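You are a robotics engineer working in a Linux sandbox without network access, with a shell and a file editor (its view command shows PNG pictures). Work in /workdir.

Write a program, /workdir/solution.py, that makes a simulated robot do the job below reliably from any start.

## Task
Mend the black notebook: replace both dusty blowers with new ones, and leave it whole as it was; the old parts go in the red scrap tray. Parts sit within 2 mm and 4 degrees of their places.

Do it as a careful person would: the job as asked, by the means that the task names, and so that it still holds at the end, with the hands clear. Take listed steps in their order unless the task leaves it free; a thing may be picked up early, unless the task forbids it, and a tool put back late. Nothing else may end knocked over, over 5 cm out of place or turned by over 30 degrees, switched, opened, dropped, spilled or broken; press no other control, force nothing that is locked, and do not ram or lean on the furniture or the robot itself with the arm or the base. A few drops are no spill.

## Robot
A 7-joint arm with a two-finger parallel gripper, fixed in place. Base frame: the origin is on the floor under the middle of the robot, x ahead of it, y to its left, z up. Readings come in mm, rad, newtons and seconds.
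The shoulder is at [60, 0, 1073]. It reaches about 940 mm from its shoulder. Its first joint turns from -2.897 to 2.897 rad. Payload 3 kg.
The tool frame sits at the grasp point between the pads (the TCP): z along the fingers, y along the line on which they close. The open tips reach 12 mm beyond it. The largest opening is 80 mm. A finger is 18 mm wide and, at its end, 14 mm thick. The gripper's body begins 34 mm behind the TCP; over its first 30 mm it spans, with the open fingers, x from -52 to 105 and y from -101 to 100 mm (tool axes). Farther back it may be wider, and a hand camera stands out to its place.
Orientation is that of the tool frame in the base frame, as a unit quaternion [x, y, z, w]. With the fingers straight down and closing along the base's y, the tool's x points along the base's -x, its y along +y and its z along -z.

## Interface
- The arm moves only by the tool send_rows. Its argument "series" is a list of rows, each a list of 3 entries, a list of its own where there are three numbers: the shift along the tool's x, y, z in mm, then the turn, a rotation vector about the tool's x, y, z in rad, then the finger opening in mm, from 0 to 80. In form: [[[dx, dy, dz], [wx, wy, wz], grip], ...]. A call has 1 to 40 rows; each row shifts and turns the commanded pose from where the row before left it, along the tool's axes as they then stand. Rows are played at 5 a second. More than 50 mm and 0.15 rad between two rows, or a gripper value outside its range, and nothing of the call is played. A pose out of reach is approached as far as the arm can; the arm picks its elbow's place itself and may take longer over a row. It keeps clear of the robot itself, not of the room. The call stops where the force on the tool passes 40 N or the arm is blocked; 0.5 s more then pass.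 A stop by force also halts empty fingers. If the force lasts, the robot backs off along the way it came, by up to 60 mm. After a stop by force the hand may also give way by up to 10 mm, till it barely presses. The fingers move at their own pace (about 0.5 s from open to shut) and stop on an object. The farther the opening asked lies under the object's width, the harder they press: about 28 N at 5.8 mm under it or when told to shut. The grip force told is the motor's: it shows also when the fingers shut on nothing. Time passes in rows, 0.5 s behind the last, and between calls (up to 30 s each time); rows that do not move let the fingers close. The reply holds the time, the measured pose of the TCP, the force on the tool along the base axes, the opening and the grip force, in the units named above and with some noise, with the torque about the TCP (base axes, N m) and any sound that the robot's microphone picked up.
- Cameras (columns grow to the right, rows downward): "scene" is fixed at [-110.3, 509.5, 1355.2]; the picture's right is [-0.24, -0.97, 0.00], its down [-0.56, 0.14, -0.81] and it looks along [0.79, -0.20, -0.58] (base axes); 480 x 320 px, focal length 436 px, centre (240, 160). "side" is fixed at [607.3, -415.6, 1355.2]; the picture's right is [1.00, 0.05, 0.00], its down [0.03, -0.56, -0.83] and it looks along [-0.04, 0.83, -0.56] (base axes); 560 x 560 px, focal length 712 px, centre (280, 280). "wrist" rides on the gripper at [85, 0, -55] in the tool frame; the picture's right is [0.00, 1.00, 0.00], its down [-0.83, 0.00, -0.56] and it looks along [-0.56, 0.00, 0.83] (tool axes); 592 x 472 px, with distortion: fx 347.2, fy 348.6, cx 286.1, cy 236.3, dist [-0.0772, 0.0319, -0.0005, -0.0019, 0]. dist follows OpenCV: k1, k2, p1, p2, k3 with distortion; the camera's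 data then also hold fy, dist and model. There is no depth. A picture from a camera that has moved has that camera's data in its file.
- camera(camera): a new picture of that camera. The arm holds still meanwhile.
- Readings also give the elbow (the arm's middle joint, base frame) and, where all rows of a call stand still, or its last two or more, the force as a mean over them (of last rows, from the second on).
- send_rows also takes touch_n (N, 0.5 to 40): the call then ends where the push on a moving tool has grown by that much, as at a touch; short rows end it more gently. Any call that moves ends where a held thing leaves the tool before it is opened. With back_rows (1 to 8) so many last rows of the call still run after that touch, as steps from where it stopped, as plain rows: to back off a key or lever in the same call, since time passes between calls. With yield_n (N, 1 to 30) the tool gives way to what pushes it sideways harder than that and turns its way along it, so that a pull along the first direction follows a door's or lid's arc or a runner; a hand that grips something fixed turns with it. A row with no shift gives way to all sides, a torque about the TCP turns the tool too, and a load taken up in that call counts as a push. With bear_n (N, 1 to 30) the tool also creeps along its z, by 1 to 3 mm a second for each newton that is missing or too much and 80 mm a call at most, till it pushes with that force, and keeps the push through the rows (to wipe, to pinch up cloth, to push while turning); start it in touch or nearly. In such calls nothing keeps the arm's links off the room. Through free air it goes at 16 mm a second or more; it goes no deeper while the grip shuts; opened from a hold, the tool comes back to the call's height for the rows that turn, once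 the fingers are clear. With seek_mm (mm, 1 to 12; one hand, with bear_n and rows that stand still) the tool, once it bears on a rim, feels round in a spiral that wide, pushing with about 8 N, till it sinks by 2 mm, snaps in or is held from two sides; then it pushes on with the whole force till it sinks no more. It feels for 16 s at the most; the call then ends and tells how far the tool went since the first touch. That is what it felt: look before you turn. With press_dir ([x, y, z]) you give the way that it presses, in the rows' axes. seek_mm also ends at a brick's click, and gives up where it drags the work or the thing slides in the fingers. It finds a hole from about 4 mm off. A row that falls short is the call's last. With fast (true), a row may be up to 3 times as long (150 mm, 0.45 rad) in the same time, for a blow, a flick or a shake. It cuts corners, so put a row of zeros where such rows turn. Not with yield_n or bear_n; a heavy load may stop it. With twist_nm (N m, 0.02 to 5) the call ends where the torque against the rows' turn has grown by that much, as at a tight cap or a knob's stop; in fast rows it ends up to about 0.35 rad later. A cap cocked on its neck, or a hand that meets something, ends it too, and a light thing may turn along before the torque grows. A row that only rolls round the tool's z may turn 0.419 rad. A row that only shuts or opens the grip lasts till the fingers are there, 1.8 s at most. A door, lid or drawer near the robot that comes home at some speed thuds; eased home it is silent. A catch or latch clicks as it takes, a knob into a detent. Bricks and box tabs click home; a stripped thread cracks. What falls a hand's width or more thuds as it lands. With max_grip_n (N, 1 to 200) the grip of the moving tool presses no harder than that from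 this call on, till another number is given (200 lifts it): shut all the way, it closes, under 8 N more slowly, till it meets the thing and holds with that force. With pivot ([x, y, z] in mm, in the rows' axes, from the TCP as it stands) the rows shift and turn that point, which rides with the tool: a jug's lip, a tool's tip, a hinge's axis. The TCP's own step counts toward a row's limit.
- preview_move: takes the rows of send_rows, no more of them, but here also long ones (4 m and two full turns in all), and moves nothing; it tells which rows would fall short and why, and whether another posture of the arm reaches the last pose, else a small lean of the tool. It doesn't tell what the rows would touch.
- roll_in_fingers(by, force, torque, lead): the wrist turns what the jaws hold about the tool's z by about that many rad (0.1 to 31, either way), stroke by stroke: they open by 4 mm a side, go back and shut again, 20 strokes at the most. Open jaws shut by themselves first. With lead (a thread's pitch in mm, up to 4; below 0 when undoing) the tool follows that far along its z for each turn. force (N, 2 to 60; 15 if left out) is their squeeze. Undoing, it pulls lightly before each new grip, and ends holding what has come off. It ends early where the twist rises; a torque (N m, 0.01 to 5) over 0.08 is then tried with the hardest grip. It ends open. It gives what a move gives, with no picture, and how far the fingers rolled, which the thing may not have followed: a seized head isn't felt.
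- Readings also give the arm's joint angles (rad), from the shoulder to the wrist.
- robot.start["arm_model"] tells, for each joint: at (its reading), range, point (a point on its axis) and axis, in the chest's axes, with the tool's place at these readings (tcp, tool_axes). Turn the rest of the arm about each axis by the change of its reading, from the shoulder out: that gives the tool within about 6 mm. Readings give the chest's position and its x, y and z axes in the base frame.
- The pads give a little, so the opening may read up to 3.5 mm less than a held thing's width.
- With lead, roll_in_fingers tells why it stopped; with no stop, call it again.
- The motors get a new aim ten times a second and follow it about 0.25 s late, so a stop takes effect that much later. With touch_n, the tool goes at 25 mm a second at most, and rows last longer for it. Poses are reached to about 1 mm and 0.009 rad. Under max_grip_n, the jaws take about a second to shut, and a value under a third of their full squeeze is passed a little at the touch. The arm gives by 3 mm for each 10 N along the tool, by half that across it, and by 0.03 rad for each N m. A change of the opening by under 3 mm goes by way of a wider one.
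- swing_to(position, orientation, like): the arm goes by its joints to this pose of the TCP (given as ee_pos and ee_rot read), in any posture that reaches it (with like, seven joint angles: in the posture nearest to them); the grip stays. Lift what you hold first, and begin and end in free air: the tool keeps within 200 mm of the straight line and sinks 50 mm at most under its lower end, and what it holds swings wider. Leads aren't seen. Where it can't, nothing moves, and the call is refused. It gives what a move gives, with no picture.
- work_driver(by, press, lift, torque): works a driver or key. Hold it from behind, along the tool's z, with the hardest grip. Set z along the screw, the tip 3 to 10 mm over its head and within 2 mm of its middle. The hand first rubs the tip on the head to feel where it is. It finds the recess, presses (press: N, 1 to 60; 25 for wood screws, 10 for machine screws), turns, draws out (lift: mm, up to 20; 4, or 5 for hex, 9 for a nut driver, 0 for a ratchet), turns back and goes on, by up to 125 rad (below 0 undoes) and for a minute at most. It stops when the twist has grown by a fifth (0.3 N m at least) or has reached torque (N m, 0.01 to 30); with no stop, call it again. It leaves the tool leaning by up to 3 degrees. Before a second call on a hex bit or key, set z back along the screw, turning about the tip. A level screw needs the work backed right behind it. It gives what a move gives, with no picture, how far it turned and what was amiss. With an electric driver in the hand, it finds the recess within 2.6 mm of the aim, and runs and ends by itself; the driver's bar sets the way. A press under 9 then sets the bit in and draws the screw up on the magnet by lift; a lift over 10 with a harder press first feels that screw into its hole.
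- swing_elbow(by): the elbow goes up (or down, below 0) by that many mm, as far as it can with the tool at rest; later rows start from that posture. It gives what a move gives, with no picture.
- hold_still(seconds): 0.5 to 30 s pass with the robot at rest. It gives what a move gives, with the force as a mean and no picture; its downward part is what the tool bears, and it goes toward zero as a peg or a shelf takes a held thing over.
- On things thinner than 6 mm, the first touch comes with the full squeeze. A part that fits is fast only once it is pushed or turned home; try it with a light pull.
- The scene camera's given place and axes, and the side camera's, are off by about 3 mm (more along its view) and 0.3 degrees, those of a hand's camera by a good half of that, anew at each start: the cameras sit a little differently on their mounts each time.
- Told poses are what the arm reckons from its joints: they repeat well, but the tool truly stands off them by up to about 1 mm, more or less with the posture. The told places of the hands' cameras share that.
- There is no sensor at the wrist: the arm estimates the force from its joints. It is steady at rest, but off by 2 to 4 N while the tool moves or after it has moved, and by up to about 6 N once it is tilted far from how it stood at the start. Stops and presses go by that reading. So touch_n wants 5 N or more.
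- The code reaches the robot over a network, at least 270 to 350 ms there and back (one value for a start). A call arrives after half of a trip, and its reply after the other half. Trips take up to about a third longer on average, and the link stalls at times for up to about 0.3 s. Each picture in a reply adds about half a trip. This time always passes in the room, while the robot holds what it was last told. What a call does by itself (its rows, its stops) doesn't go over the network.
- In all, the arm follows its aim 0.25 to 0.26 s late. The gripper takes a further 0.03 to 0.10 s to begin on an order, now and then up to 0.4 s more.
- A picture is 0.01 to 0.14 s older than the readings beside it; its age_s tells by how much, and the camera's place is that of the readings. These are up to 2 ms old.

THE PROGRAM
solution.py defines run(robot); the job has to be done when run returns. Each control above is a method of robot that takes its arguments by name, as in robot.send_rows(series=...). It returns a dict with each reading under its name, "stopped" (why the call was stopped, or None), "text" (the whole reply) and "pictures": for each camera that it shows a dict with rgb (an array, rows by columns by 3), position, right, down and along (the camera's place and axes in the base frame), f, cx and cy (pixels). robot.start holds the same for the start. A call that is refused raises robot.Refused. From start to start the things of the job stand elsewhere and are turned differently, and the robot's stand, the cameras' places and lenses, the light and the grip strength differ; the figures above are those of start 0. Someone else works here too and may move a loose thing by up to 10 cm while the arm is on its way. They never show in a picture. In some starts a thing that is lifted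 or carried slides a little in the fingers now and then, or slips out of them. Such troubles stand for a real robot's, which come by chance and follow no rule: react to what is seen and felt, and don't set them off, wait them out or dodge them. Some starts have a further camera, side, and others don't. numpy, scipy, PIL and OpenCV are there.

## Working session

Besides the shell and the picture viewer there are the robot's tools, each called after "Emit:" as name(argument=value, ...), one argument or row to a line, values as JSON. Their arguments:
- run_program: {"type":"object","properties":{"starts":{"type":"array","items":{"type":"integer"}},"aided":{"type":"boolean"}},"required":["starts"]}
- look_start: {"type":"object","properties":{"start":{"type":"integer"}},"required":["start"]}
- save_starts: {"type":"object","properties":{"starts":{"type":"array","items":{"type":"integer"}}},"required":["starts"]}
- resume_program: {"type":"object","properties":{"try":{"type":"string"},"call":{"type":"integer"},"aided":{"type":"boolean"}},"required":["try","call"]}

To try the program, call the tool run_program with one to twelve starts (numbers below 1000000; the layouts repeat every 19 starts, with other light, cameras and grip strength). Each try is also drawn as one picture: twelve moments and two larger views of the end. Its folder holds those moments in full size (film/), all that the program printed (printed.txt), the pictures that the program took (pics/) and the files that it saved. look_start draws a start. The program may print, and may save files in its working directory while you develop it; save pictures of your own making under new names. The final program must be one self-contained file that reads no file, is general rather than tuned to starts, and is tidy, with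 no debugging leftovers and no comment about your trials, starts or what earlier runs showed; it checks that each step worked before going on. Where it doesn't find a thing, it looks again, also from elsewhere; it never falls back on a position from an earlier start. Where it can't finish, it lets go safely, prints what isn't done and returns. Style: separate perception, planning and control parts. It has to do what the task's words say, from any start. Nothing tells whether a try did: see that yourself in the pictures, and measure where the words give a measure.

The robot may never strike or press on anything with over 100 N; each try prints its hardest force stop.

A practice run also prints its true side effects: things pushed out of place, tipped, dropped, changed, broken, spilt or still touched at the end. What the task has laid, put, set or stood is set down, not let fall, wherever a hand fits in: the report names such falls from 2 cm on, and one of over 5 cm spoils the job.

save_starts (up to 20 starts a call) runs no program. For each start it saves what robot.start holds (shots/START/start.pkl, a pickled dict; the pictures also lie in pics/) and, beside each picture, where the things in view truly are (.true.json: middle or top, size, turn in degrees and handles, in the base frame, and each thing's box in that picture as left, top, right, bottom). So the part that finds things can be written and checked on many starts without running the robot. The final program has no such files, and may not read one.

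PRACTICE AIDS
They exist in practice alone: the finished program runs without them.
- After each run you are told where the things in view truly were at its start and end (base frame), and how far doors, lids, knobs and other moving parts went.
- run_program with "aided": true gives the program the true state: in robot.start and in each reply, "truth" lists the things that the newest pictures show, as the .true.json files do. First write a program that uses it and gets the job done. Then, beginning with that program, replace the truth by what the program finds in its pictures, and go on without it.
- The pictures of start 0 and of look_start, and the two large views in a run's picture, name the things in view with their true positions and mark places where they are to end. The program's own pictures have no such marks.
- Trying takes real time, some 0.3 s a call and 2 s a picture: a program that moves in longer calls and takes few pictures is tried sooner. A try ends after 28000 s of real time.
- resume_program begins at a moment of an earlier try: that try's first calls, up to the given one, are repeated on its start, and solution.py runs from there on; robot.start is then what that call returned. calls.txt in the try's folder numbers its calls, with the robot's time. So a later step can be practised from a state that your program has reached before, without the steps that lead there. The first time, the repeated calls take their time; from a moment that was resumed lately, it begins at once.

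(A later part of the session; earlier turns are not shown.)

Emit:
run_program(
  starts=[0,2,3,5,8,10],
  aided=true,
)

```text
start 0: the program ran to its end; ended at 237 s after 174 calls; force stops 0; side effects: none; picture: runs/008_start0/film.png
truly, at the start (base frame, mm): new blower middle [725.0, 273.0, 744.0], turned -45.0 degrees; new blower middle [795.0, 202.0, 744.0], turned -45.0 degrees; bottom cover middle [512.0, 400.0, 765.0], turned -45.0 degrees; scrap top [665.0, 142.0, 738.0], turned -45.0 degrees; red scrap tray middle [665.0, 142.0, 746.0], turned -45.0 degrees; blue work board middle [587.0, 311.0, 729.0], turned -45.0 degrees; black notebook middle [515.0, 402.0, 748.0], turned -45.0 degrees
truly, at the end (base frame, mm): new blower middle [473.0, 498.0, 750.0], turned -45.0 degrees; new blower middle [611.0, 360.0, 750.0], turned -45.0 degrees; bottom cover middle [512.0, 399.0, 765.0], turned -45.0 degrees; dusty blower middle [633.0, 174.0, 743.0], turned -45.0 degrees; dusty blower middle [696.0, 111.0, 743.0], turned -45.0 degrees; scrap top [665.0, 142.0, 738.0], turned -45.0 degrees; black notebook middle [514.0, 402.0, 748.0], turned -45.0 degrees; blue work board middle [587.0, 311.0, 729.0], turned -45.0 degrees; red scrap tray middle [665.0, 142.0, 746.0], turned -45.0 degrees; notebook leaflet middle [701.0, 596.0, 857.0], turned -49.0 degrees; computer mouse middle [893.0, 386.0, 741.0], turned -49.0 degrees
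truly, parts that move: laptop lid turns from 0 (shut) to 130 (open) degrees: -0 at the start, -0 to -0 on the way, -0 at the end
1/4; bot [-440  -42  726] 0/0; bla [  1   4 748] 0/0; blu [116 -10 729] 0/0; red [291 -74 746] 0/0
L 56 over_hea [  0.8  42.3 775.3] 33.6 new [-98  42 750] 0/0; new [ 99  42 750] 0/0; hea [  2  56 763] 0/4; bot [-440  -42  726] 0/0; bla [  1   4 748] 0/0; blu [116 -10 729] 0/0; red [291 -74 746] 0/0
go [541.7 429.7 754. ] -> [541.4 430.1 763.9] [-0.3  0.4  0. ] [-2.  5.  1.] stopped in r [-0.2, 0.4, 2.8] 33.6 27.6 heard: snap
go [541.7 429.7 760.4] -> [541.5 430.2 763.4] [-0.2  0.5  3. ] [-2.  5.  1.] None [-1.7, 1.8, 7.1] 33.8 27.5
grip 45.5 0.0 [-0.03, -0.74, 0.65] [541.7 430.4 763.4] [ 0.   0.7 -0.5] [-11.   9.   1.]
L 57 put_hea [  0.4  41.6 840.1] 45.5 new [-98  42 750] 0/0; new [ 99  42 750] 0/0; hea [  1  57 751] 0/0; bot [-440  -42  726] 0/0; bla [  1   4 748] 0/0; blu [116 -10 729] 0/0; red [291 -74 746] 0/0
L 58 see_bot [-439.6  -45.6  879.4] 59.6 new [-98  42 750] 0/0; new [ 99  42 750] 0/0; bot [-440  -42  726] 0/0
L 59 close_bot [-440.3  -42.8  758.2] 59.6 new [-98  42 750] 0/0; new [ 99  42 750] 0/0; bot [-440  -42  726] 0/0; bla [  1   4 748] 0/0
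grip 43.7 27.9 [0.46, -1.06, 1.04] [170.9 680.8 735.7] [-0.1 -0.2 -0.3] [ 3. -3.  1.]
L 60 grip_bot [-439.7  -42.6  735.7] 43.7 new [-98  42 750] 0/0; new [ 99  42 750] 0/0; bot [-439  -42  726] 0/0; bla [  1   4 748] 0/0
L 61 lift_bot [-439.4  -42.9  799.7] 43.7 new [-98  42 750] 0/0; new [ 99  42 750] 0/0; bot [-439  -42  790] 0/0; bla [  1   4 748] 0/0
L 62 carried_bot [ -0.1  -1.3 799.9] 43.7 new [-98  42 750] 0/0; new [ 99  42 750] 0/0; bot [  1  -1 790] -1/0; bla [  1   4 748] 0/0; blu [116 -10 729] 0/0; red [291 -74 746] 0/0
L 63 over_bot [  0.1  -0.8 786.7] 43.7 new [-98  42 750] 0/0; new [ 99  42 750] 0/0; bot [  1  -1 777] 0/0; bla [  1   4 748] 0/0; blu [116 -10 729] 0/0; red [291 -74 746] 0/0
go [512. 400. 767.] -> [512.1 400.1 774.9] [0.1 0.1 0. ] [ 1. -3. -2.] stopped in r [1.4, -0.4, 0.7] 43.7 28.2 heard: snap
go [512.  400.  771.4] -> [511.9 400.  774.9] [-0.1  0.   3.5] [ 1. -7. -3.] None [1.7, 0.5, 2.4] 43.7 28.0
grip 59.8 0.1 [0.11, -0.95, 0.12] [511.8 399.9 774.9] [-0.2 -0.1  0. ] [ 0. -4. -0.]
L 64 put_bot [ -0.1  -1.8 880.1] 59.8 new [-97  42 750] 0/0; new [ 98  42 750] 0/0; bot [  1  -1 765] 0/0; bla [  0   3 748] 0/0; blu [116 -10 729] 0/0; red [291 -74 746] 0/0
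L 65 end [ 60.  -21.5 980.3] 79.8 new [-97  42 750] 0/0; new [ 98  42 750] 0/0; bot [  1  -1 765] 0/0; dus [245 -74 743] 0/0; dus [334 -74 743] 0/0; bla [  0   3 748] 0/0; blu [116 -10 729] 0/0; red [291 -74 746] 0/0

start 2: the program crashed; ended at 75 s after 49 calls; force stops 0; side effects: none; picture: runs/008_start2/film.png
truly, at the start (base frame, mm): new blower middle [555.0, -320.0, 744.0], turned -90.0 degrees; new blower middle [555.0, -420.0, 744.0], turned -90.0 degrees; bottom cover middle [495.0, -80.0, 765.0], turned -90.0 degrees; scrap top [420.0, -370.0, 738.0], turned -90.0 degrees; black notebook middle [498.0, -80.0, 748.0], turned -90.0 degrees; dropper cap middle [793.0, 438.0, 789.0], turned 0.0 degrees; notebook leaflet middle [757.0, -74.0, 857.0], turned -91.0 degrees; oil bottle middle [793.0, 438.0, 755.0], turned 0.0 degrees
truly, at the end (base frame, mm): new blower middle [555.0, -320.0, 744.0], turned -90.0 degrees; new blower middle [555.0, -420.0, 744.0], turned -90.0 degrees; heat pipe middle [552.0, -80.0, 751.0], turned -90.0 degrees; bottom cover middle [480.0, 23.0, 768.0], turned -90.0 degrees; dusty blower middle [537.0, -178.0, 750.0], turned -90.0 degrees; scrap top [420.0, -370.0, 738.0], turned -90.0 degrees; black notebook middle [498.0, -80.0, 748.0], turned -90.0 degrees; notebook leaflet middle [757.0, -74.0, 857.0], turned -91.0 degrees; blue work board middle [485.0, -195.0, 729.0], turned -90.0 degrees; red scrap tray middle [420.0, -370.0, 746.0], turned -90.0 degrees; laptop lid middle [951.0, -12.0, 899.0], turned to -0.0 degrees (shut 0.0, open 130.0); computer mouse middle [754.0, -359.0, 741.0], turned -94.0 degrees; memory module middle [951.0, -83.0, 916.0], turned -89.0 degrees; laptop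 middle [955.0, -12.0, 913.0], turned -89.0 degrees
truly, parts that move: laptop lid turns from 0 (shut) to 130 (open) degrees: -0 at the start, -0 to -0 on the way, -0 at the end
44] 0/0; new [340  60 744] 0/0; hea [  0  57 751] 0/0; bot [-116  -10  768] 0/0; dus [ 98  42 750] 0/0; bla [  0   3 748] 0/0; blu [115 -10 729] 0/0; red [290 -75 746] 0/0
L 14 close_hea [  4.7  42.5 784.4] 46.0 new [240  60 744] 0/0; new [340  60 744] 0/0; hea [  0  57 751] 0/0; bot [-116  -10  769] 0/1; dus [ 98  42 750] 0/0; bla [  0   3 748] 0/0; blu [115 -10 729] 0/0; red [290 -75 746] 0/0
grip 0.0 21.4 [-1.07, -1.07, 3.63] [538.4 -84.4 784. ] [ 0.4 -4.4  0.3] [-3.  6. -8.]
L 15 grip_hea [  4.4  43.4 784. ] 0.0 new [240  60 744] 0/0; new [340  60 744] 0/0; hea [  0  57 751] 0/0; bot [-120  -22  770] -4/2; dus [ 98  42 750] 0/0; bla [  0   3 748] 0/0; blu [115 -10 729] 0/0; red [290 -75 746] 0/0
L 16 lift_hea [  4.5  42.8 799.3] 0.0 new [240  60 744] 0/0; new [340  60 744] 0/0; hea [  0  57 751] 0/0; bot [-120  -22  768] -3/0; dus [ 98  42 750] 0/0; bla [  0   3 748] 0/0; blu [115 -10 729] 0/0; red [290 -75 746] 0/0
L 17 carried_hea [-240.7  -43.7  798.6] 0.0 new [240  60 744] 0/0; new [340  60 744] 0/0; bot [-120  -22  768] -3/0; bla [  0   3 748] 0/0; blu [115 -10 729] 0/0
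L 18 over_hea [-240.8  -43.8  747.6] 0.0 new [240  60 744] 0/0; new [340  60 744] 0/0; bot [-127  -21  775] -3/19; bla [  0   3 748] 0/0; blu [115 -10 729] 0/0
go [450. 165. 729.] -> [451. 160. 747.] [ 1. -5.  0.] [-6.  4. -8.] stopped in r [-1.3, -0.4, 4.0] 0.0 21.2
grip 46.0 0.0 [0.02, 2.07, 6.33] [451.5 161.2 748.2] [ 1.5 -3.8  1.2] [-8.  0. -8.]
L 19 put_hea [-241.3  -44.2  849.8] 46.5 new [240  60 744] 0/0; new [340  60 744] 0/0; bot [-103  -15  768] 0/0; bla [  0   3 748] 0/0; blu [115 -10 729] 0/0
L 20 see_dus [-93.3  42.6 810. ] 62.6 new [240  60 744] 0/0; new [340  60 744] 0/0; hea [  0  57 751] 0/0; bot [-103  -15  768] 0/0; bla [  0   3 748] 0/0; blu [115 -10 729] 0/0; red [290 -75 746] 0/0
Traceback (most recent call last):
  File "solution.py", line 100, in run
    pick('dusty blower',W(98*sx,42,0),yaw,0,11,63,810)
    ~~~~^^^^^^^^^^^^^^^^^^^^^^^^^^^^^^^^^^^^^^^^^^^^^^
  File "solution.py", line 76, in pick
    c,y=find(look('see_'+name[:3]),name,near)
        ~~~~^^^^^^^^^^^^^^^^^^^^^^^^^^^^^^^^^
  File "solution.py", line 71, in find
    t=min(c,key=lambda t:np.linalg.norm(np.array(t['centre'])[:2]-near[:2]))
ValueError: min() iterable argument is empty

start 3: the program ran to its end; ended at 250 s after 174 calls; force stops 0; side effects: none; picture: runs/008_start3/film.png
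truly, at the start (base frame, mm): new blower middle [583.0, 202.0, 744.0], turned -45.0 degrees; new blower middle [654.0, 131.0, 744.0], turned -45.0 degrees; bottom cover middle [371.0, 329.0, 765.0], turned -45.0 degrees; scrap top [523.0, 71.0, 738.0], turned -45.0 degrees; blue work board middle [445.0, 241.0, 729.0], turned -45.0 degrees; black notebook middle [373.0, 331.0, 748.0], turned -45.0 degrees; red scrap tray middle [523.0, 71.0, 746.0], turned -45.0 degrees; notebook leaflet middle [550.0, 509.0, 857.0], turned -45.0 degrees
truly, at the end (base frame, mm): new blower middle [332.0, 428.0, 750.0], turned -45.0 degrees; new blower middle [471.0, 290.0, 750.0], turned -45.0 degrees; bottom cover middle [372.0, 329.0, 768.0], turned -45.0 degrees; dusty blower middle [492.0, 104.0, 743.0], turned -45.0 degrees; dusty blower middle [554.0, 39.0, 743.0], turned -45.0 degrees; scrap top [523.0, 71.0, 738.0], turned -45.0 degrees; black notebook middle [374.0, 332.0, 748.0], turned -45.0 degrees; blue work board middle [445.0, 241.0, 729.0], turned -45.0 degrees; notebook leaflet middle [550.0, 509.0, 857.0], turned -45.0 degrees; red scrap tray middle [523.0, 71.0, 746.0], turned -45.0 degrees; computer mouse middle [752.0, 315.0, 741.0], turned -49.0 degrees
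truly, parts that move: laptop lid turns from 0 (shut) to 130 (open) degrees: -0 at the start, -0 to -0 on the way, -0 at the end
 750] 0/0; hea [  3  57 789] 0/4; bot [-441  -43  726] 0/0; bla [  0   4 748] 0/0; blu [115 -10 729] 0/0; red [290 -75 746] 0/0
L 56 over_hea [  1.8  41.9 774.8] 33.4 new [-98  42 750] 0/0; new [ 98  43 750] 0/0; hea [  3  57 763] 0/4; bot [-441  -43  726] 0/0; bla [  0   4 748] 0/0; blu [115 -10 729] 0/0; red [290 -75 746] 0/0
go [400.7 358.7 754. ] -> [401.5 357.  768.6] [ 0.8 -1.7  0. ] [-2.  1. -7.] stopped in r [0.9, 1.3, 1.0] 33.4 43.6
go [400.7 358.7 765.1] -> [401.7 357.2 768.1] [ 1.  -1.5  3. ] [-4. -0. -9.] None [-0.6, 0.2, 8.0] 33.4 43.9
grip 46.5 0.0 [1.43, 0.87, 0.96] [401.7 357.3 768.8] [ 1.  -1.4  0.2] [-2.  1. -2.]
L 57 put_hea [  1.7  41.3 840.6] 46.5 new [-98  42 750] 0/0; new [ 98  43 750] 0/0; hea [  3  57 755] 0/2; bot [-441  -43  726] 0/0; bla [  0   4 748] 0/0; blu [115 -10 729] 0/0; red [290 -75 746] 0/0
L 58 see_bot [-438.9  -44.8  879.8] 60.4 new [-98  42 750] 0/0; new [ 98  43 750] 0/0; bot [-441  -43  726] 0/0
L 59 close_bot [-439.3  -42.5  758.5] 60.4 new [-98  42 750] 0/0; new [ 98  43 750] 0/0; bot [-441  -43  726] 0/0; bla [  0   4 748] 0/0
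grip 43.6 44.3 [1.49, 0.16, 1.81] [ 30.4 609.2 736.3] [ 1.4 -0.8  0.3] [-2.  1. -0.]
L 60 grip_bot [-439.   -42.7  736.3] 43.6 new [-98  42 750] 0/0; new [ 98  43 750] 0/0; bot [-440  -42  726] 0/0; bla [  0   4 748] 0/0
L 61 lift_bot [-439.   -42.5  799.3] 43.6 new [-98  42 750] 0/0; new [ 98  43 750] 0/0; bot [-441  -42  790] 0/0; bla [  0   4 748] 0/0
L 62 carried_bot [  1.4  -0.6 799.6] 43.6 new [-98  42 750] 0/0; new [ 98  43 750] 0/0; bot [  1   0 790] 0/0; bla [  0   4 748] 0/0; blu [115 -10 729] 0/0; red [290 -75 746] 0/0
L 63 over_bot [  2.5  -0.1 787.2] 43.6 new [-98  42 750] 0/0; new [ 98  43 750] 0/0; bot [  1   0 777] 0/0; bla [  0   4 748] 0/0; blu [115 -10 729] 0/0; red [290 -75 746] 0/0
go [371. 329. 767.] -> [372.6 328.4 778.8] [ 1.6 -0.6  0. ] [-1. -2. -0.] stopped in r [1.1, 0.3, -0.3] 43.6 44.0
go [371.  329.  775.3] -> [372.5 328.2 778.2] [ 1.5 -0.8  2.9] [ 1. -9. -3.] None [0.7, -0.7, 6.9] 43.6 44.0
grip 59.5 0.0 [1.91, 0.55, 0.77] [372.6 328.  778.6] [ 1.6 -1.  -0.2] [-1. -2. -2.]
L 64 put_bot [  2.2  -0.4 880. ] 59.5 new [-98  42 750] 0/0; new [ 98  43 750] 0/0; bot [  1   1 768] 0/1; bla [  0   4 748] 0/0; blu [115 -10 729] 0/0; red [290 -75 746] 0/0
L 65 end [ 61.8 -20.1 979.7] 79.6 new [-98  42 750] 0/0; new [ 98  43 750] 0/0; bot [  1   1 768] 0/1; dus [245 -74 743] 0/0; dus [334 -76 743] 0/0; bla [  0   4 748] 0/0; blu [115 -10 729] 0/0; red [290 -75 746] 0/0

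start 5: the program ran to its end; ended at 241 s after 174 calls; force stops 0; side effects: none; picture: runs/008_start5/film.png
truly, at the start (base frame, mm): new blower middle [370.0, 605.0, 744.0], turned 0.0 degrees; new blower middle [470.0, 605.0, 744.0], turned 0.0 degrees; bottom cover middle [130.0, 545.0, 765.0], turned 0.0 degrees; scrap top [420.0, 470.0, 738.0], turned 0.0 degrees; black notebook middle [130.0, 548.0, 748.0], turned 0.0 degrees; blue work board middle [245.0, 535.0, 729.0], turned 0.0 degrees; notebook leaflet middle [141.0, 799.0, 857.0], turned -1.0 degrees
truly, at the end (base frame, mm): new blower middle [32.0, 587.0, 750.0], turned 0.0 degrees; new blower middle [228.0, 586.0, 750.0], turned 0.0 degrees; bottom cover middle [130.0, 545.0, 765.0], turned 0.0 degrees; dusty blower middle [375.0, 471.0, 743.0], turned 0.0 degrees; dusty blower middle [465.0, 467.0, 743.0], turned -1.0 degrees; scrap top [420.0, 470.0, 738.0], turned 0.0 degrees; black notebook middle [130.0, 548.0, 748.0], turned 0.0 degrees; blue work board middle [245.0, 535.0, 729.0], turned 0.0 degrees; notebook leaflet middle [141.0, 799.0, 857.0], turned -1.0 degrees; red scrap tray middle [420.0, 470.0, 746.0], turned 0.0 degrees; computer mouse middle [409.0, 804.0, 741.0], turned -4.0 degrees
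truly, parts that move: laptop lid turns from 0 (shut) to 130 (open) degrees: -0 at the start, -0 to -0 on the way, -0 at the end
a [  0  57 789] 0/4; bot [-440  -44  726] 0/0; bla [  0   4 748] 0/0; blu [115 -10 729] 0/0; red [290 -75 746] 0/0
L 56 over_hea [  0.8  43.3 773.7] 33.6 new [-97  43 750] 0/0; new [ 99  42 750] 0/0; hea [  1  58 762] 0/4; bot [-440  -44  726] 0/0; bla [  0   4 748] 0/0; blu [115 -10 729] 0/0; red [290 -75 746] 0/0
go [130. 587. 754.] -> [130. 588. 764.] [0. 1. 0.] [-6. -2.  2.] stopped in r [-0.4, 1.5, 0.0] 33.6 29.2 heard: snap
go [130.  587.  760.5] -> [130.  587.9 763.9] [0.  0.9 3.4] [-4.  0.  2.] None [-3.4, -0.7, 7.3] 33.6 29.4
grip 45.6 0.0 [-1.52, 1.42, 0.93] [130.5 587.9 764.1] [0.5 0.9 0.1] [-4.  0.  2.]
L 57 put_hea [  1.1  42.7 839.8] 45.6 new [-97  43 750] 0/0; new [ 99  43 750] 0/0; hea [  1  57 752] 0/3; bot [-440  -44  726] 0/0; bla [  0   4 748] 0/0; blu [115 -10 729] 0/0; red [290 -75 746] 0/0
L 58 see_bot [-439.9  -44.4  880.6] 59.6 new [-97  43 750] 0/0; new [ 99  43 750] 0/0; bot [-440  -44  726] 0/0
L 59 close_bot [-440.2  -43.1  758.1] 59.6 new [-97  43 750] 0/0; new [ 99  43 750] 0/0; bot [-440  -44  726] 0/0; bla [  0   4 748] 0/0
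grip 43.7 28.8 [-1.55, 0.53, -0.11] [-309.5  501.6  735.7] [ 0.5  0.6 -0.3] [-0. -2.  0.]
L 60 grip_bot [-439.5  -43.4  735.7] 43.7 new [-97  43 750] 0/0; new [ 99  43 750] 0/0; bot [-440  -43  726] 0/0; bla [  0   4 748] 0/0
L 61 lift_bot [-439.4  -43.8  799.9] 43.7 new [-97  43 750] 0/0; new [ 99  43 750] 0/0; bot [-440  -44  791] 0/0; bla [  0   4 748] 0/0
L 62 carried_bot [ -0.6  -0.3 799.6] 43.7 new [-97  43 750] 0/0; new [ 99  43 750] 0/0; bot [ -1   0 791] 0/0; bla [  0   4 748] 0/0; blu [115 -10 729] 0/0; red [290 -75 746] 0/0
L 63 over_bot [ -0.4  -0.3 786.7] 43.7 new [-97  43 750] 0/0; new [ 99  43 750] 0/0; bot [ -1   0 778] 0/0; bla [  0   4 748] 0/0; blu [115 -10 729] 0/0; red [290 -75 746] 0/0
go [130. 545. 767.] -> [130.3 545.1 776.4] [0.3 0.1 0. ] [ 2. -4. -6.] stopped in r [-2.3, 2.5, -1.1] 43.7 29.0
go [130.  545.  772.9] -> [130.4 544.9 774.6] [ 0.4 -0.1  1.7] [ 4. -6. -6.] None [-0.2, 1.2, 6.6] 43.7 29.3 heard: snap
grip 59.6 0.1 [0.5, 1.61, -1.37] [130.  544.7 775.8] [ 0.  -0.3 -0.6] [-2.  4. -6.]
L 64 put_bot [ -0.1  -0.9 879.7] 59.6 new [-98  42 750] 0/0; new [ 98  41 750] 0/0; bot [  0   0 765] 0/0; bla [  0   3 748] 0/0; blu [115 -10 729] 0/0; red [290 -75 746] 0/0
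L 65 end [ 60.2 -20.5 979.9] 79.8 new [-98  42 750] 0/0; new [ 98  41 750] 0/0; bot [  0   0 765] 0/0; dus [245 -74 743] 0/0; dus [335 -78 743] -1/0; bla [  0   3 748] 0/0; blu [115 -10 729] 0/0; red [290 -75 746] 0/0

start 8: the program ran to its end; ended at 240 s after 174 calls; force stops 0; side effects: none; picture: runs/008_start8/film.png
truly, at the start (base frame, mm): new blower middle [505.0, -270.0, 744.0], turned -90.0 degrees; new blower middle [505.0, -370.0, 744.0], turned -90.0 degrees; bottom cover middle [445.0, -30.0, 765.0], turned -90.0 degrees; scrap top [370.0, -320.0, 738.0], turned -90.0 degrees; red scrap tray middle [370.0, -320.0, 746.0], turned -90.0 degrees; laptop battery middle [330.0, -640.0, 728.0], turned -89.0 degrees; solid state drive middle [420.0, -600.0, 727.0], turned -92.0 degrees; blue parts tray middle [375.0, -710.0, 729.0], turned -90.0 degrees; solid state drive middle [420.0, -715.0, 727.0], turned -87.0 degrees
truly, at the end (base frame, mm): new blower middle [487.0, 68.0, 751.0], turned -90.0 degrees; new blower middle [487.0, -128.0, 750.0], turned -90.0 degrees; bottom cover middle [445.0, -30.0, 765.0], turned -90.0 degrees; dusty blower middle [367.0, -275.0, 743.0], turned -90.0 degrees; dusty blower middle [371.0, -366.0, 743.0], turned -90.0 degrees; scrap top [370.0, -320.0, 738.0], turned -90.0 degrees; black notebook middle [448.0, -30.0, 748.0], turned -90.0 degrees; blue work board middle [435.0, -145.0, 729.0], turned -90.0 degrees; red scrap tray middle [370.0, -320.0, 746.0], turned -90.0 degrees; notebook leaflet middle [721.0, -37.0, 857.0], turned -90.0 degrees; computer mouse middle [704.0, -309.0, 741.0], turned -94.0 degrees
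truly, parts that move: laptop lid turns from 0 (shut) to 130 (open) degrees: -0 at the start, -0 to -0 on the way, -0 at the end
[  2  57 789] 0/4; bot [-440  -44  726] 0/0; bla [  0   3 748] 0/0; blu [115 -10 729] 0/0; red [290 -75 746] 0/0
L 56 over_hea [  0.4  42.1 773.9] 33.6 new [-98  42 751] 0/0; new [ 98  42 751] 0/0; hea [  2  56 763] 0/4; bot [-440  -44  726] 0/0; bla [  0   3 748] 0/0; blu [115 -10 729] 0/0; red [290 -75 746] 0/0
go [487. -30. 754.] -> [487.9 -30.1 767.5] [ 0.9 -0.1  0. ] [ 0.  3. -6.] stopped in r [-0.3, 1.1, 0.0] 33.6 45.0
go [487. -30. 764.] -> [487.6 -29.3 766. ] [0.6 0.7 2. ] [-1.  4. -3.] None [-0.8, 4.3, 5.1] 33.6 44.8
grip 45.6 0.2 [-0.92, 0.72, 0.49] [487.2 -30.7 767.3] [ 0.2 -0.7 -0.2] [ 0.  3. -6.]
L 57 put_hea [  0.3  41.5 839.8] 45.6 new [-98  42 751] 0/0; new [ 98  42 751] 0/0; hea [  0  57 752] 0/0; bot [-440  -44  726] 0/0; bla [  0   3 748] 0/0; blu [115 -10 729] 0/0; red [290 -75 746] 0/0
L 58 see_bot [-440.1  -44.8  879.5] 59.5 new [-98  42 751] 0/0; new [ 98  42 751] 0/0; bot [-440  -44  726] 0/0
L 59 close_bot [-440.1  -44.1  757.5] 59.5 new [-98  42 751] 0/0; new [ 98  42 751] 0/0; bot [-440  -44  726] 0/0; bla [  0   3 748] 0/0
grip 43.6 45.3 [-0.47, 1.2, 1.14] [401.2 409.6 735.2] [ 0.2 -0.4 -0.8] [-1.  4.  0.]
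L 60 grip_bot [-439.6  -43.8  735.2] 43.6 new [-98  42 751] 0/0; new [ 98  42 751] 0/0; bot [-440  -43  726] 0/0; bla [  0   3 748] 0/0
L 61 lift_bot [-440.2  -44.2  799.5] 43.6 new [-98  42 751] 0/0; new [ 98  42 751] 0/0; bot [-440  -43  791] 0/0; bla [  0   3 748] 0/0
L 62 carried_bot [  0.1  -0.8 799.8] 43.6 new [-98  42 751] 0/0; new [ 98  42 751] 0/0; bot [  0  -1 791] 0/0; bla [  0   3 748] 0/0; blu [115 -10 729] 0/0; red [290 -75 746] 0/0
L 63 over_bot [ -0.6  -0.5 786.7] 43.6 new [-98  42 751] 0/0; new [ 98  42 751] 0/0; bot [ -1   0 777] 0/0; bla [  0   3 748] 0/0; blu [115 -10 729] 0/0; red [290 -75 746] 0/0
go [445. -30. 767.] -> [444.6 -29.8 774.5] [-0.4  0.2  0. ] [-3.  3.  0.] stopped in r [0.6, 0.9, -1.3] 43.6 44.8 heard: snap
go [445. -30. 771.] -> [444.7 -30.  774. ] [-0.3  0.   3. ] [-1. -1.  0.] None [-3.2, 2.3, 11.0] 43.6 44.4 heard: snap
grip 59.5 0.2 [-1.16, 2.1, 0.62] [444.9 -29.8 773.8] [-0.1  0.2 -0.7] [-3. -3.  3.]
L 64 put_bot [ -0.6  -0.7 879.8] 59.5 new [-98  42 751] 0/2; new [ 98  42 750] 0/2; bot [  0   0 765] 0/0; bla [  0   3 748] 0/0; blu [115 -10 729] 0/0; red [290 -75 746] 0/0
L 65 end [ 59.6 -20.4 979.7] 79.6 new [-98  42 751] 0/2; new [ 98  42 750] 0/2; bot [  0   0 765] 0/0; dus [245 -78 743] 0/0; dus [336 -74 743] 0/0; bla [  0   3 748] 0/0; blu [115 -10 729] 0/0; red [290 -75 746] 0/0

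start 10: the program ran to its end; ended at 240 s after 176 calls; force stops 0; side effects: nb dusty0 was dropped, not set down; picture: runs/008_start10/film.png
truly, at the start (base frame, mm): new blower middle [370.0, 555.0, 744.0], turned 0.0 degrees; new blower middle [470.0, 555.0, 744.0], turned 0.0 degrees; bottom cover middle [130.0, 495.0, 765.0], turned 0.0 degrees; scrap top [420.0, 420.0, 738.0], turned 0.0 degrees; red scrap tray middle [420.0, 420.0, 746.0], turned 0.0 degrees; blue work board middle [245.0, 485.0, 729.0], turned 0.0 degrees; solid state drive middle [700.0, 470.0, 727.0], turned -2.0 degrees; laptop battery middle [740.0, 380.0, 728.0], turned 1.0 degrees
truly, at the end (base frame, mm): new blower middle [32.0, 502.0, 750.0], turned 0.0 degrees; new blower middle [228.0, 501.0, 751.0], turned 0.0 degrees; heat pipe middle [131.0, 556.0, 770.0], turned 0.0 degrees; bottom cover middle [-341.0, 431.0, 726.0], turned 0.0 degrees; dusty blower middle [415.0, 419.0, 743.0], turned 0.0 degrees; scrap top [420.0, 417.0, 738.0], turned 1.0 degrees; black notebook middle [130.0, 463.0, 748.0], turned 0.0 degrees; blue work board middle [245.0, 485.0, 729.0], turned 0.0 degrees; notebook leaflet middle [133.0, 764.0, 857.0], turned -2.0 degrees; red scrap tray middle [420.0, 417.0, 746.0], turned 1.0 degrees; computer mouse middle [409.0, 754.0, 741.0], turned -4.0 degrees
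truly, parts that move: laptop lid turns from 0 (shut) to 130 (open) degrees: -0 at the start, -0 to -0 on the way, -0 at the end
  726] 0/0; bla [  0   3 748] 0/0; blu [115 -10 729] 0/0; red [290 -78 746] 1/0
go [130. 537. 754.] -> [128.9 537.1 764.6] [-1.1  0.1  0. ] [-2.  2. -8.] stopped in r [0.3, -1.6, 3.0] 33.5 33.3
go [130.  537.  761.1] -> [129.  536.8 763.9] [-1.  -0.2  2.8] [-10.   2.  -6.] None [-1.0, -3.1, 7.2] 33.5 32.9 heard: snap
grip 45.6 0.1 [-0.39, -2.17, 0.45] [129.3 536.3 764.4] [-0.7 -0.7 -0.2] [ 2. -0. -8.]
L 57 put_hea [  1.   41.2 839.7] 45.6 new [-97  42 750] -1/0; new [ 98  41 751] 0/2; hea [  1  56 751] 0/0; bot [-382  -37  726] 0/0; bla [  0   3 748] 0/0; blu [115 -10 729] 0/0; red [290 -78 746] 1/0
L 58 see_bot [-440.9  -43.9  880.7] 59.7 new [-97  42 750] -1/0; new [ 98  41 751] 0/2; bot [-382  -37  726] 0/0
L 59 see_bot [-382.7  -37.   880.8] 59.7 new [-97  42 750] -1/0; new [ 98  41 751] 0/2; bot [-382  -37  726] 0/0; bla [  0   3 748] 0/0
L 60 close_bot [-382.9  -36.3  758.4] 59.7 new [-97  42 750] -1/0; new [ 98  41 751] 0/2; bot [-471  -64  726] 0/0; bla [  0   3 748] 0/0
grip 0.0 26.1 [0.77, -1.46, 0.16] [-253.   459.   736.8] [-1.   1.   0.8] [ 0.  6. -6.]
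L 61 grip_bot [-383.   -36.   736.8] 0.0 new [-97  42 750] -1/0; new [ 98  41 751] 0/2; bot [-471  -64  726] 0/0; bla [  0   3 748] 0/0
L 62 lift_bot [-383.   -36.4  800.2] 0.0 new [-97  42 750] -1/0; new [ 98  41 751] 0/2; bot [-471  -64  726] 0/0; bla [  0   3 748] 0/0
L 63 carried_bot [ -0.8  -1.7 799.1] 0.0 new [-97  42 750] -1/0; new [ 98  41 751] 0/2; hea [  1  56 751] 0/0; bot [-471  -64  726] 0/0; bla [  0   3 748] 0/0; blu [115 -10 729] 0/0; red [290 -78 746] 1/0
L 64 over_bot [ -0.1  -1.6 786.5] 0.0 new [-97  42 750] -1/0; new [ 98  41 751] 0/2; hea [  1  56 751] 0/0; bot [-471  -64  726] 0/0; bla [  0   3 748] 0/0; blu [115 -10 729] 0/0; red [290 -78 746] 1/0
go [130. 495. 767.] -> [129.3 492.8 766. ] [-0.7 -2.2 -1. ] [ 0.  6. -6.] None [0.1, -0.2, 0.4] 0.0 25.8
go [130.  495.  763.5] -> [129.5 493.6 762.5] [-0.5 -1.4 -1. ] [ 0.  6. -6.] None [2.2, -0.8, 0.5] 0.0 25.3
grip 25.7 0.1 [1.64, -0.32, -0.19] [129.4 493.5 765.5] [-0.6 -1.5 -1.5] [ 2.  6. -6.]
    heard: pop
L 65 put_bot [ -0.7  -2.  878.3] 59.7 new [-98   7 750] 0/0; new [ 98   6 751] 0/0; hea [  1  61 770] 0/135; bot [-471  -64  726] 0/0; bla [  0 -32 748] 0/0; blu [115 -10 729] 0/0; red [290 -78 746] 1/0
L 66 end [ 60.1 -22.3 979.1] 79.9 new [-98   7 750] 0/0; new [ 98   6 751] 0/0; hea [  1  61 770] 0/135; bot [-471  -64  726] 0/0; dus [285 -76 743] 0/0; bla [  0 -32 748] 0/0; blu [115 -10 729] 0/0; red [290 -78 746] 1/0
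```

```bash
cd /workdir; for s in 2 10; do echo == $s; python3 - runs/008_start$s <<'EOF'
import sys,re
last=set()
for l in open(sys.argv[1]+'/printed.txt').read().split('\n')[:95 if '10' in sys.argv[1][-2:] else 22]:
    if l.startswith('L '):
        m=re.match(r'(L \d+ \S+ \[.*?\] \S+) (.*)',l); it=set(m.group(2).split('; '))
        new=[re.sub(' +',' ',x) for x in it-last]; last|=it
        print(re.sub(' +',' ',m.group(1)),*new)
    elif not l.startswith('go') and not l.startswith('grip'): print(l[:200])
    elif 'heard' in l: print('  ',l[l.index('heard'):])
EOF
done
```

```text
== 2
L 1 over [ 60.2 -19.9 980.3] 80.0 bla [ 0 3 748] 0/0 blu [115 -10 729] 0/0 new [240 60 744] 0/0 bot [ 0 0 765] 0/0 new [340 60 744] 0/0 red [290 -75 746] 0/0
L 2 table [-400.3 -29.7 980.3] 80.0
L 3 nbS [ 1.1 -19.5 900.7] 80.0
L 4 see_bot [ 0.5 1. 880.3] 60.0
L 5 close_bot [ 0.3 0.2 797. ] 60.0
L 6 grip_bot [ 0.3 -0.1 775. ] 43.7
    heard: pop
L 7 lift_bot [ 0.3 0.4 801.2] 43.7 bot [ 0 1 791] 0/0
STOP stopped in row 10: the held thing left the tool; the commanded pose is now the measured one
L 8 carried_bot [-245.9 -25.6 799.9] 0.0 bot [-116 -10 768] 0/0
L 9 over_bot [-436. -42.5 747.5] 0.0
L 10 put_bot [-436.1 -43.1 878.8] 59.8
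L 11 inS [ 4.5 -0.9 881.4] 79.8 hea [ 0 57 751] 0/0 dus [ 98 42 750] 0/0
L 12 inH [-15.7 10.2 870.7] 79.8
L 13 see_hea [ 4.5 42. 840.1] 46.0
L 14 close_hea [ 4.7 42.5 784.4] 46.0 bot [-116 -10 769] 0/1
L 15 grip_hea [ 4.4 43.4 784. ] 0.0 bot [-120 -22 770] -4/2
L 16 lift_hea [ 4.5 42.8 799.3] 0.0 bot [-120 -22 768] -3/0
== 10
L 1 over [ 60. -20.1 980.3] 79.9 new [240 60 744] 0/0 blu [115 -10 729] 0/0 bot [ 0 0 765] 0/0 red [290 -75 746] 0/0 bla [ 0 3 748] 0/0 new [340 60 744] 0/0
L 2 table [-400.1 -28.8 980. ] 79.9
L 3 nbS [ 1.5 -18.9 900.1] 79.9
L 4 see_bot [ 1.3 0.8 879.9] 59.9
L 5 close_bot [ 1.5 1.2 797.4] 59.9
L 6 grip_bot [ 1.1 0. 775.2] 43.7
    heard: pop
L 7 lift_bot [ 1.4 0.7 800.8] 43.7 bot [ 0 1 791] 0/0
STOP stopped in row 15: the held thing left the tool; the commanded pose is now the measured one
L 8 carried_bot [-438.8 -42.9 800.5] 0.0 bot [-382 -36 726] 0/0
L 9 over_bot [-440.4 -43. 748.6] 0.0
L 10 put_bot [-440.9 -43.5 880.2] 60.2 bot [-382 -37 726] 0/0
L 11 inS [ 0. 0.3 881.5] 79.9 dus [-98 42 750] 0/0 hea [ 0 56 751] 0/0 dus [ 98 42 750] 0/0
L 12 inH [-19.7 10.6 871.3] 79.9
L 13 see_hea [ 0.3 42.6 841. ] 45.9
L 14 close_hea [ 0.4 43. 785. ] 45.9
L 15 grip_hea [ -0.1 42.2 763.4] 33.8
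    heard: pop
L 16 lift_hea [ 0.3 42.6 800.9] 33.8 hea [ 0 57 788] 0/0
L 17 carried_hea [-245.4 -43.4 800.2] 33.8 hea [-231 -43 788] -90/0
L 18 over_hea [-244.8 -42.5 748.6] 33.8 hea [-230 -43 737] -90/0
L 19 put_hea [-245. -43.7 849.4] 45.6 hea [-230 -43 727] -90/1
L 20 see_dus [-98. 42.8 810.4] 62.6
L 21 close_dus [-97.9 43.1 783.1] 62.6
L 22 grip_dus [-98.1 43.1 761.4] 52.9 bla [ 0 4 748] 0/0 dus [-98 43 750] 0/0
    heard: pop
L 23 lift_dus [-97.9 43.6 800.3] 52.9 dus [-98 44 789] 0/0
    heard: thud
STOP stopped in row 11: the held thing left the tool; the commanded pose is now the measured one
L 24 tray [290. -76.1 860.7] 0.0 dus [285 -74 743] 0/0 dus [ 98 43 750] 0/0
L 25 carried_dus [245.1 -76.1 860.9] 0.0
L 26 over_dus [245.5 -75.3 768.5] 0.0
L 27 put_dus [244.7 -75.8 829.8] 62.9 red [290 -78 746] 1/0 dus [285 -76 743] 0/0
L 28 see_dus [ 98. 42.7 810.4] 62.9
L 29 close_dus [ 98.9 43.5 784.2] 62.9
L 30 grip_dus [ 98.3 42.9 761.9] 52.9
    heard: pop
L 31 lift_dus [ 98.6 43.2 800.8] 52.9 dus [ 98 43 789] 0/0
L 32 tray [290.7 -75.9 860.5] 52.9 dus [290 -76 848] 0/0
L 33 carried_dus [335.9 -78.4 859.8] 52.9 dus [335 -79 847] 0/0
L 34 over_dus [335. -77.6 766.3] 52.9 dus [334 -78 754] 0/1
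L 35 put_dus [334.9 -78.7 829.8] 62.9 dus [335 -78 749] 0/13
L 36 see_new [241.4 59.3 810. ] 65.9
L 37 close_new [240.9 59.3 779.1] 65.9
L 38 grip_new [240.6 59. 756.3] 52.9 new [240 59 745] -1/2
L 39 lift_new [240.5 58.8 800.2] 52.9 new [240 59 789] -1/2
L 40 carried_new [-98. 42.9 801.7] 52.9 new [-99 43 790] 0/2
L 41 over_new [-97.4 42.9 774.9] 52.9 new [-98 43 763] 0/2
   heard: snap
L 42 put_new [-97.5 42.4 810.2] 62.9 new [-98 43 750] 0/0
L 43 see_new [340. 58.6 809.6] 65.9
L 44 close_new [339.9 58.3 776.7] 65.9
L 45 grip_new [340.2 58.2 754.9] 53.2 new [340 58 745] 0/1
L 46 lift_new [340.2 58.7 799.5] 53.2 new [340 59 789] 0/1
L 47 carried_new [ 98.6 41.2 799.9] 53.2 new [ 98 41 789] 0/1
L 48 over_new [ 98.3 41.9 772.6] 53.2 new [ 98 42 762] 0/1
   heard: snap
L 49 put_new [ 97.7 41.1 810.2] 63.2 new [ 98 42 751] 0/0
L 50 see_hea [-235.1 -44.3 841.6] 46.2
L 51 see_hea [-243.9 -42.1 841.3] 46.2
L 52 close_hea [-244.8 -41.8 760.8] 46.2
L 53 grip_hea [-245. -41.7 739.1] 33.5
L 54 lift_hea [-244.1 -42.1 801.4] 33.5 hea [-230 -43 789] -90/1
L 55 carried_hea [ 0.2 41.1 800.1] 33.5 hea [ 2 55 788] 0/2
L 56 over_hea [ -0.5 42.1 774.4] 33.5 hea [ 2 56 762] 0/2
   heard: snap
L 57 put_hea [ 1. 41.2 839.7] 45.6 new [-97 42 750] -1/0 new [ 98 41 751] 0/2 hea [ 1 56 751] 0/0
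L 58 see_bot [-440.9 -43.9 880.7] 59.7
L 59 see_bot [-382.7 -37. 880.8] 59.7
L 60 close_bot [-382.9 -36.3 758.4] 59.7 bot [-471 -64 726] 0/0
L 61 grip_bot [-383. -36. 736.8] 0.0
L 62 lift_bot [-383. -36.4 800.2] 0.0
L 63 carried_bot [ -0.8 -1.7 799.1] 0.0
```

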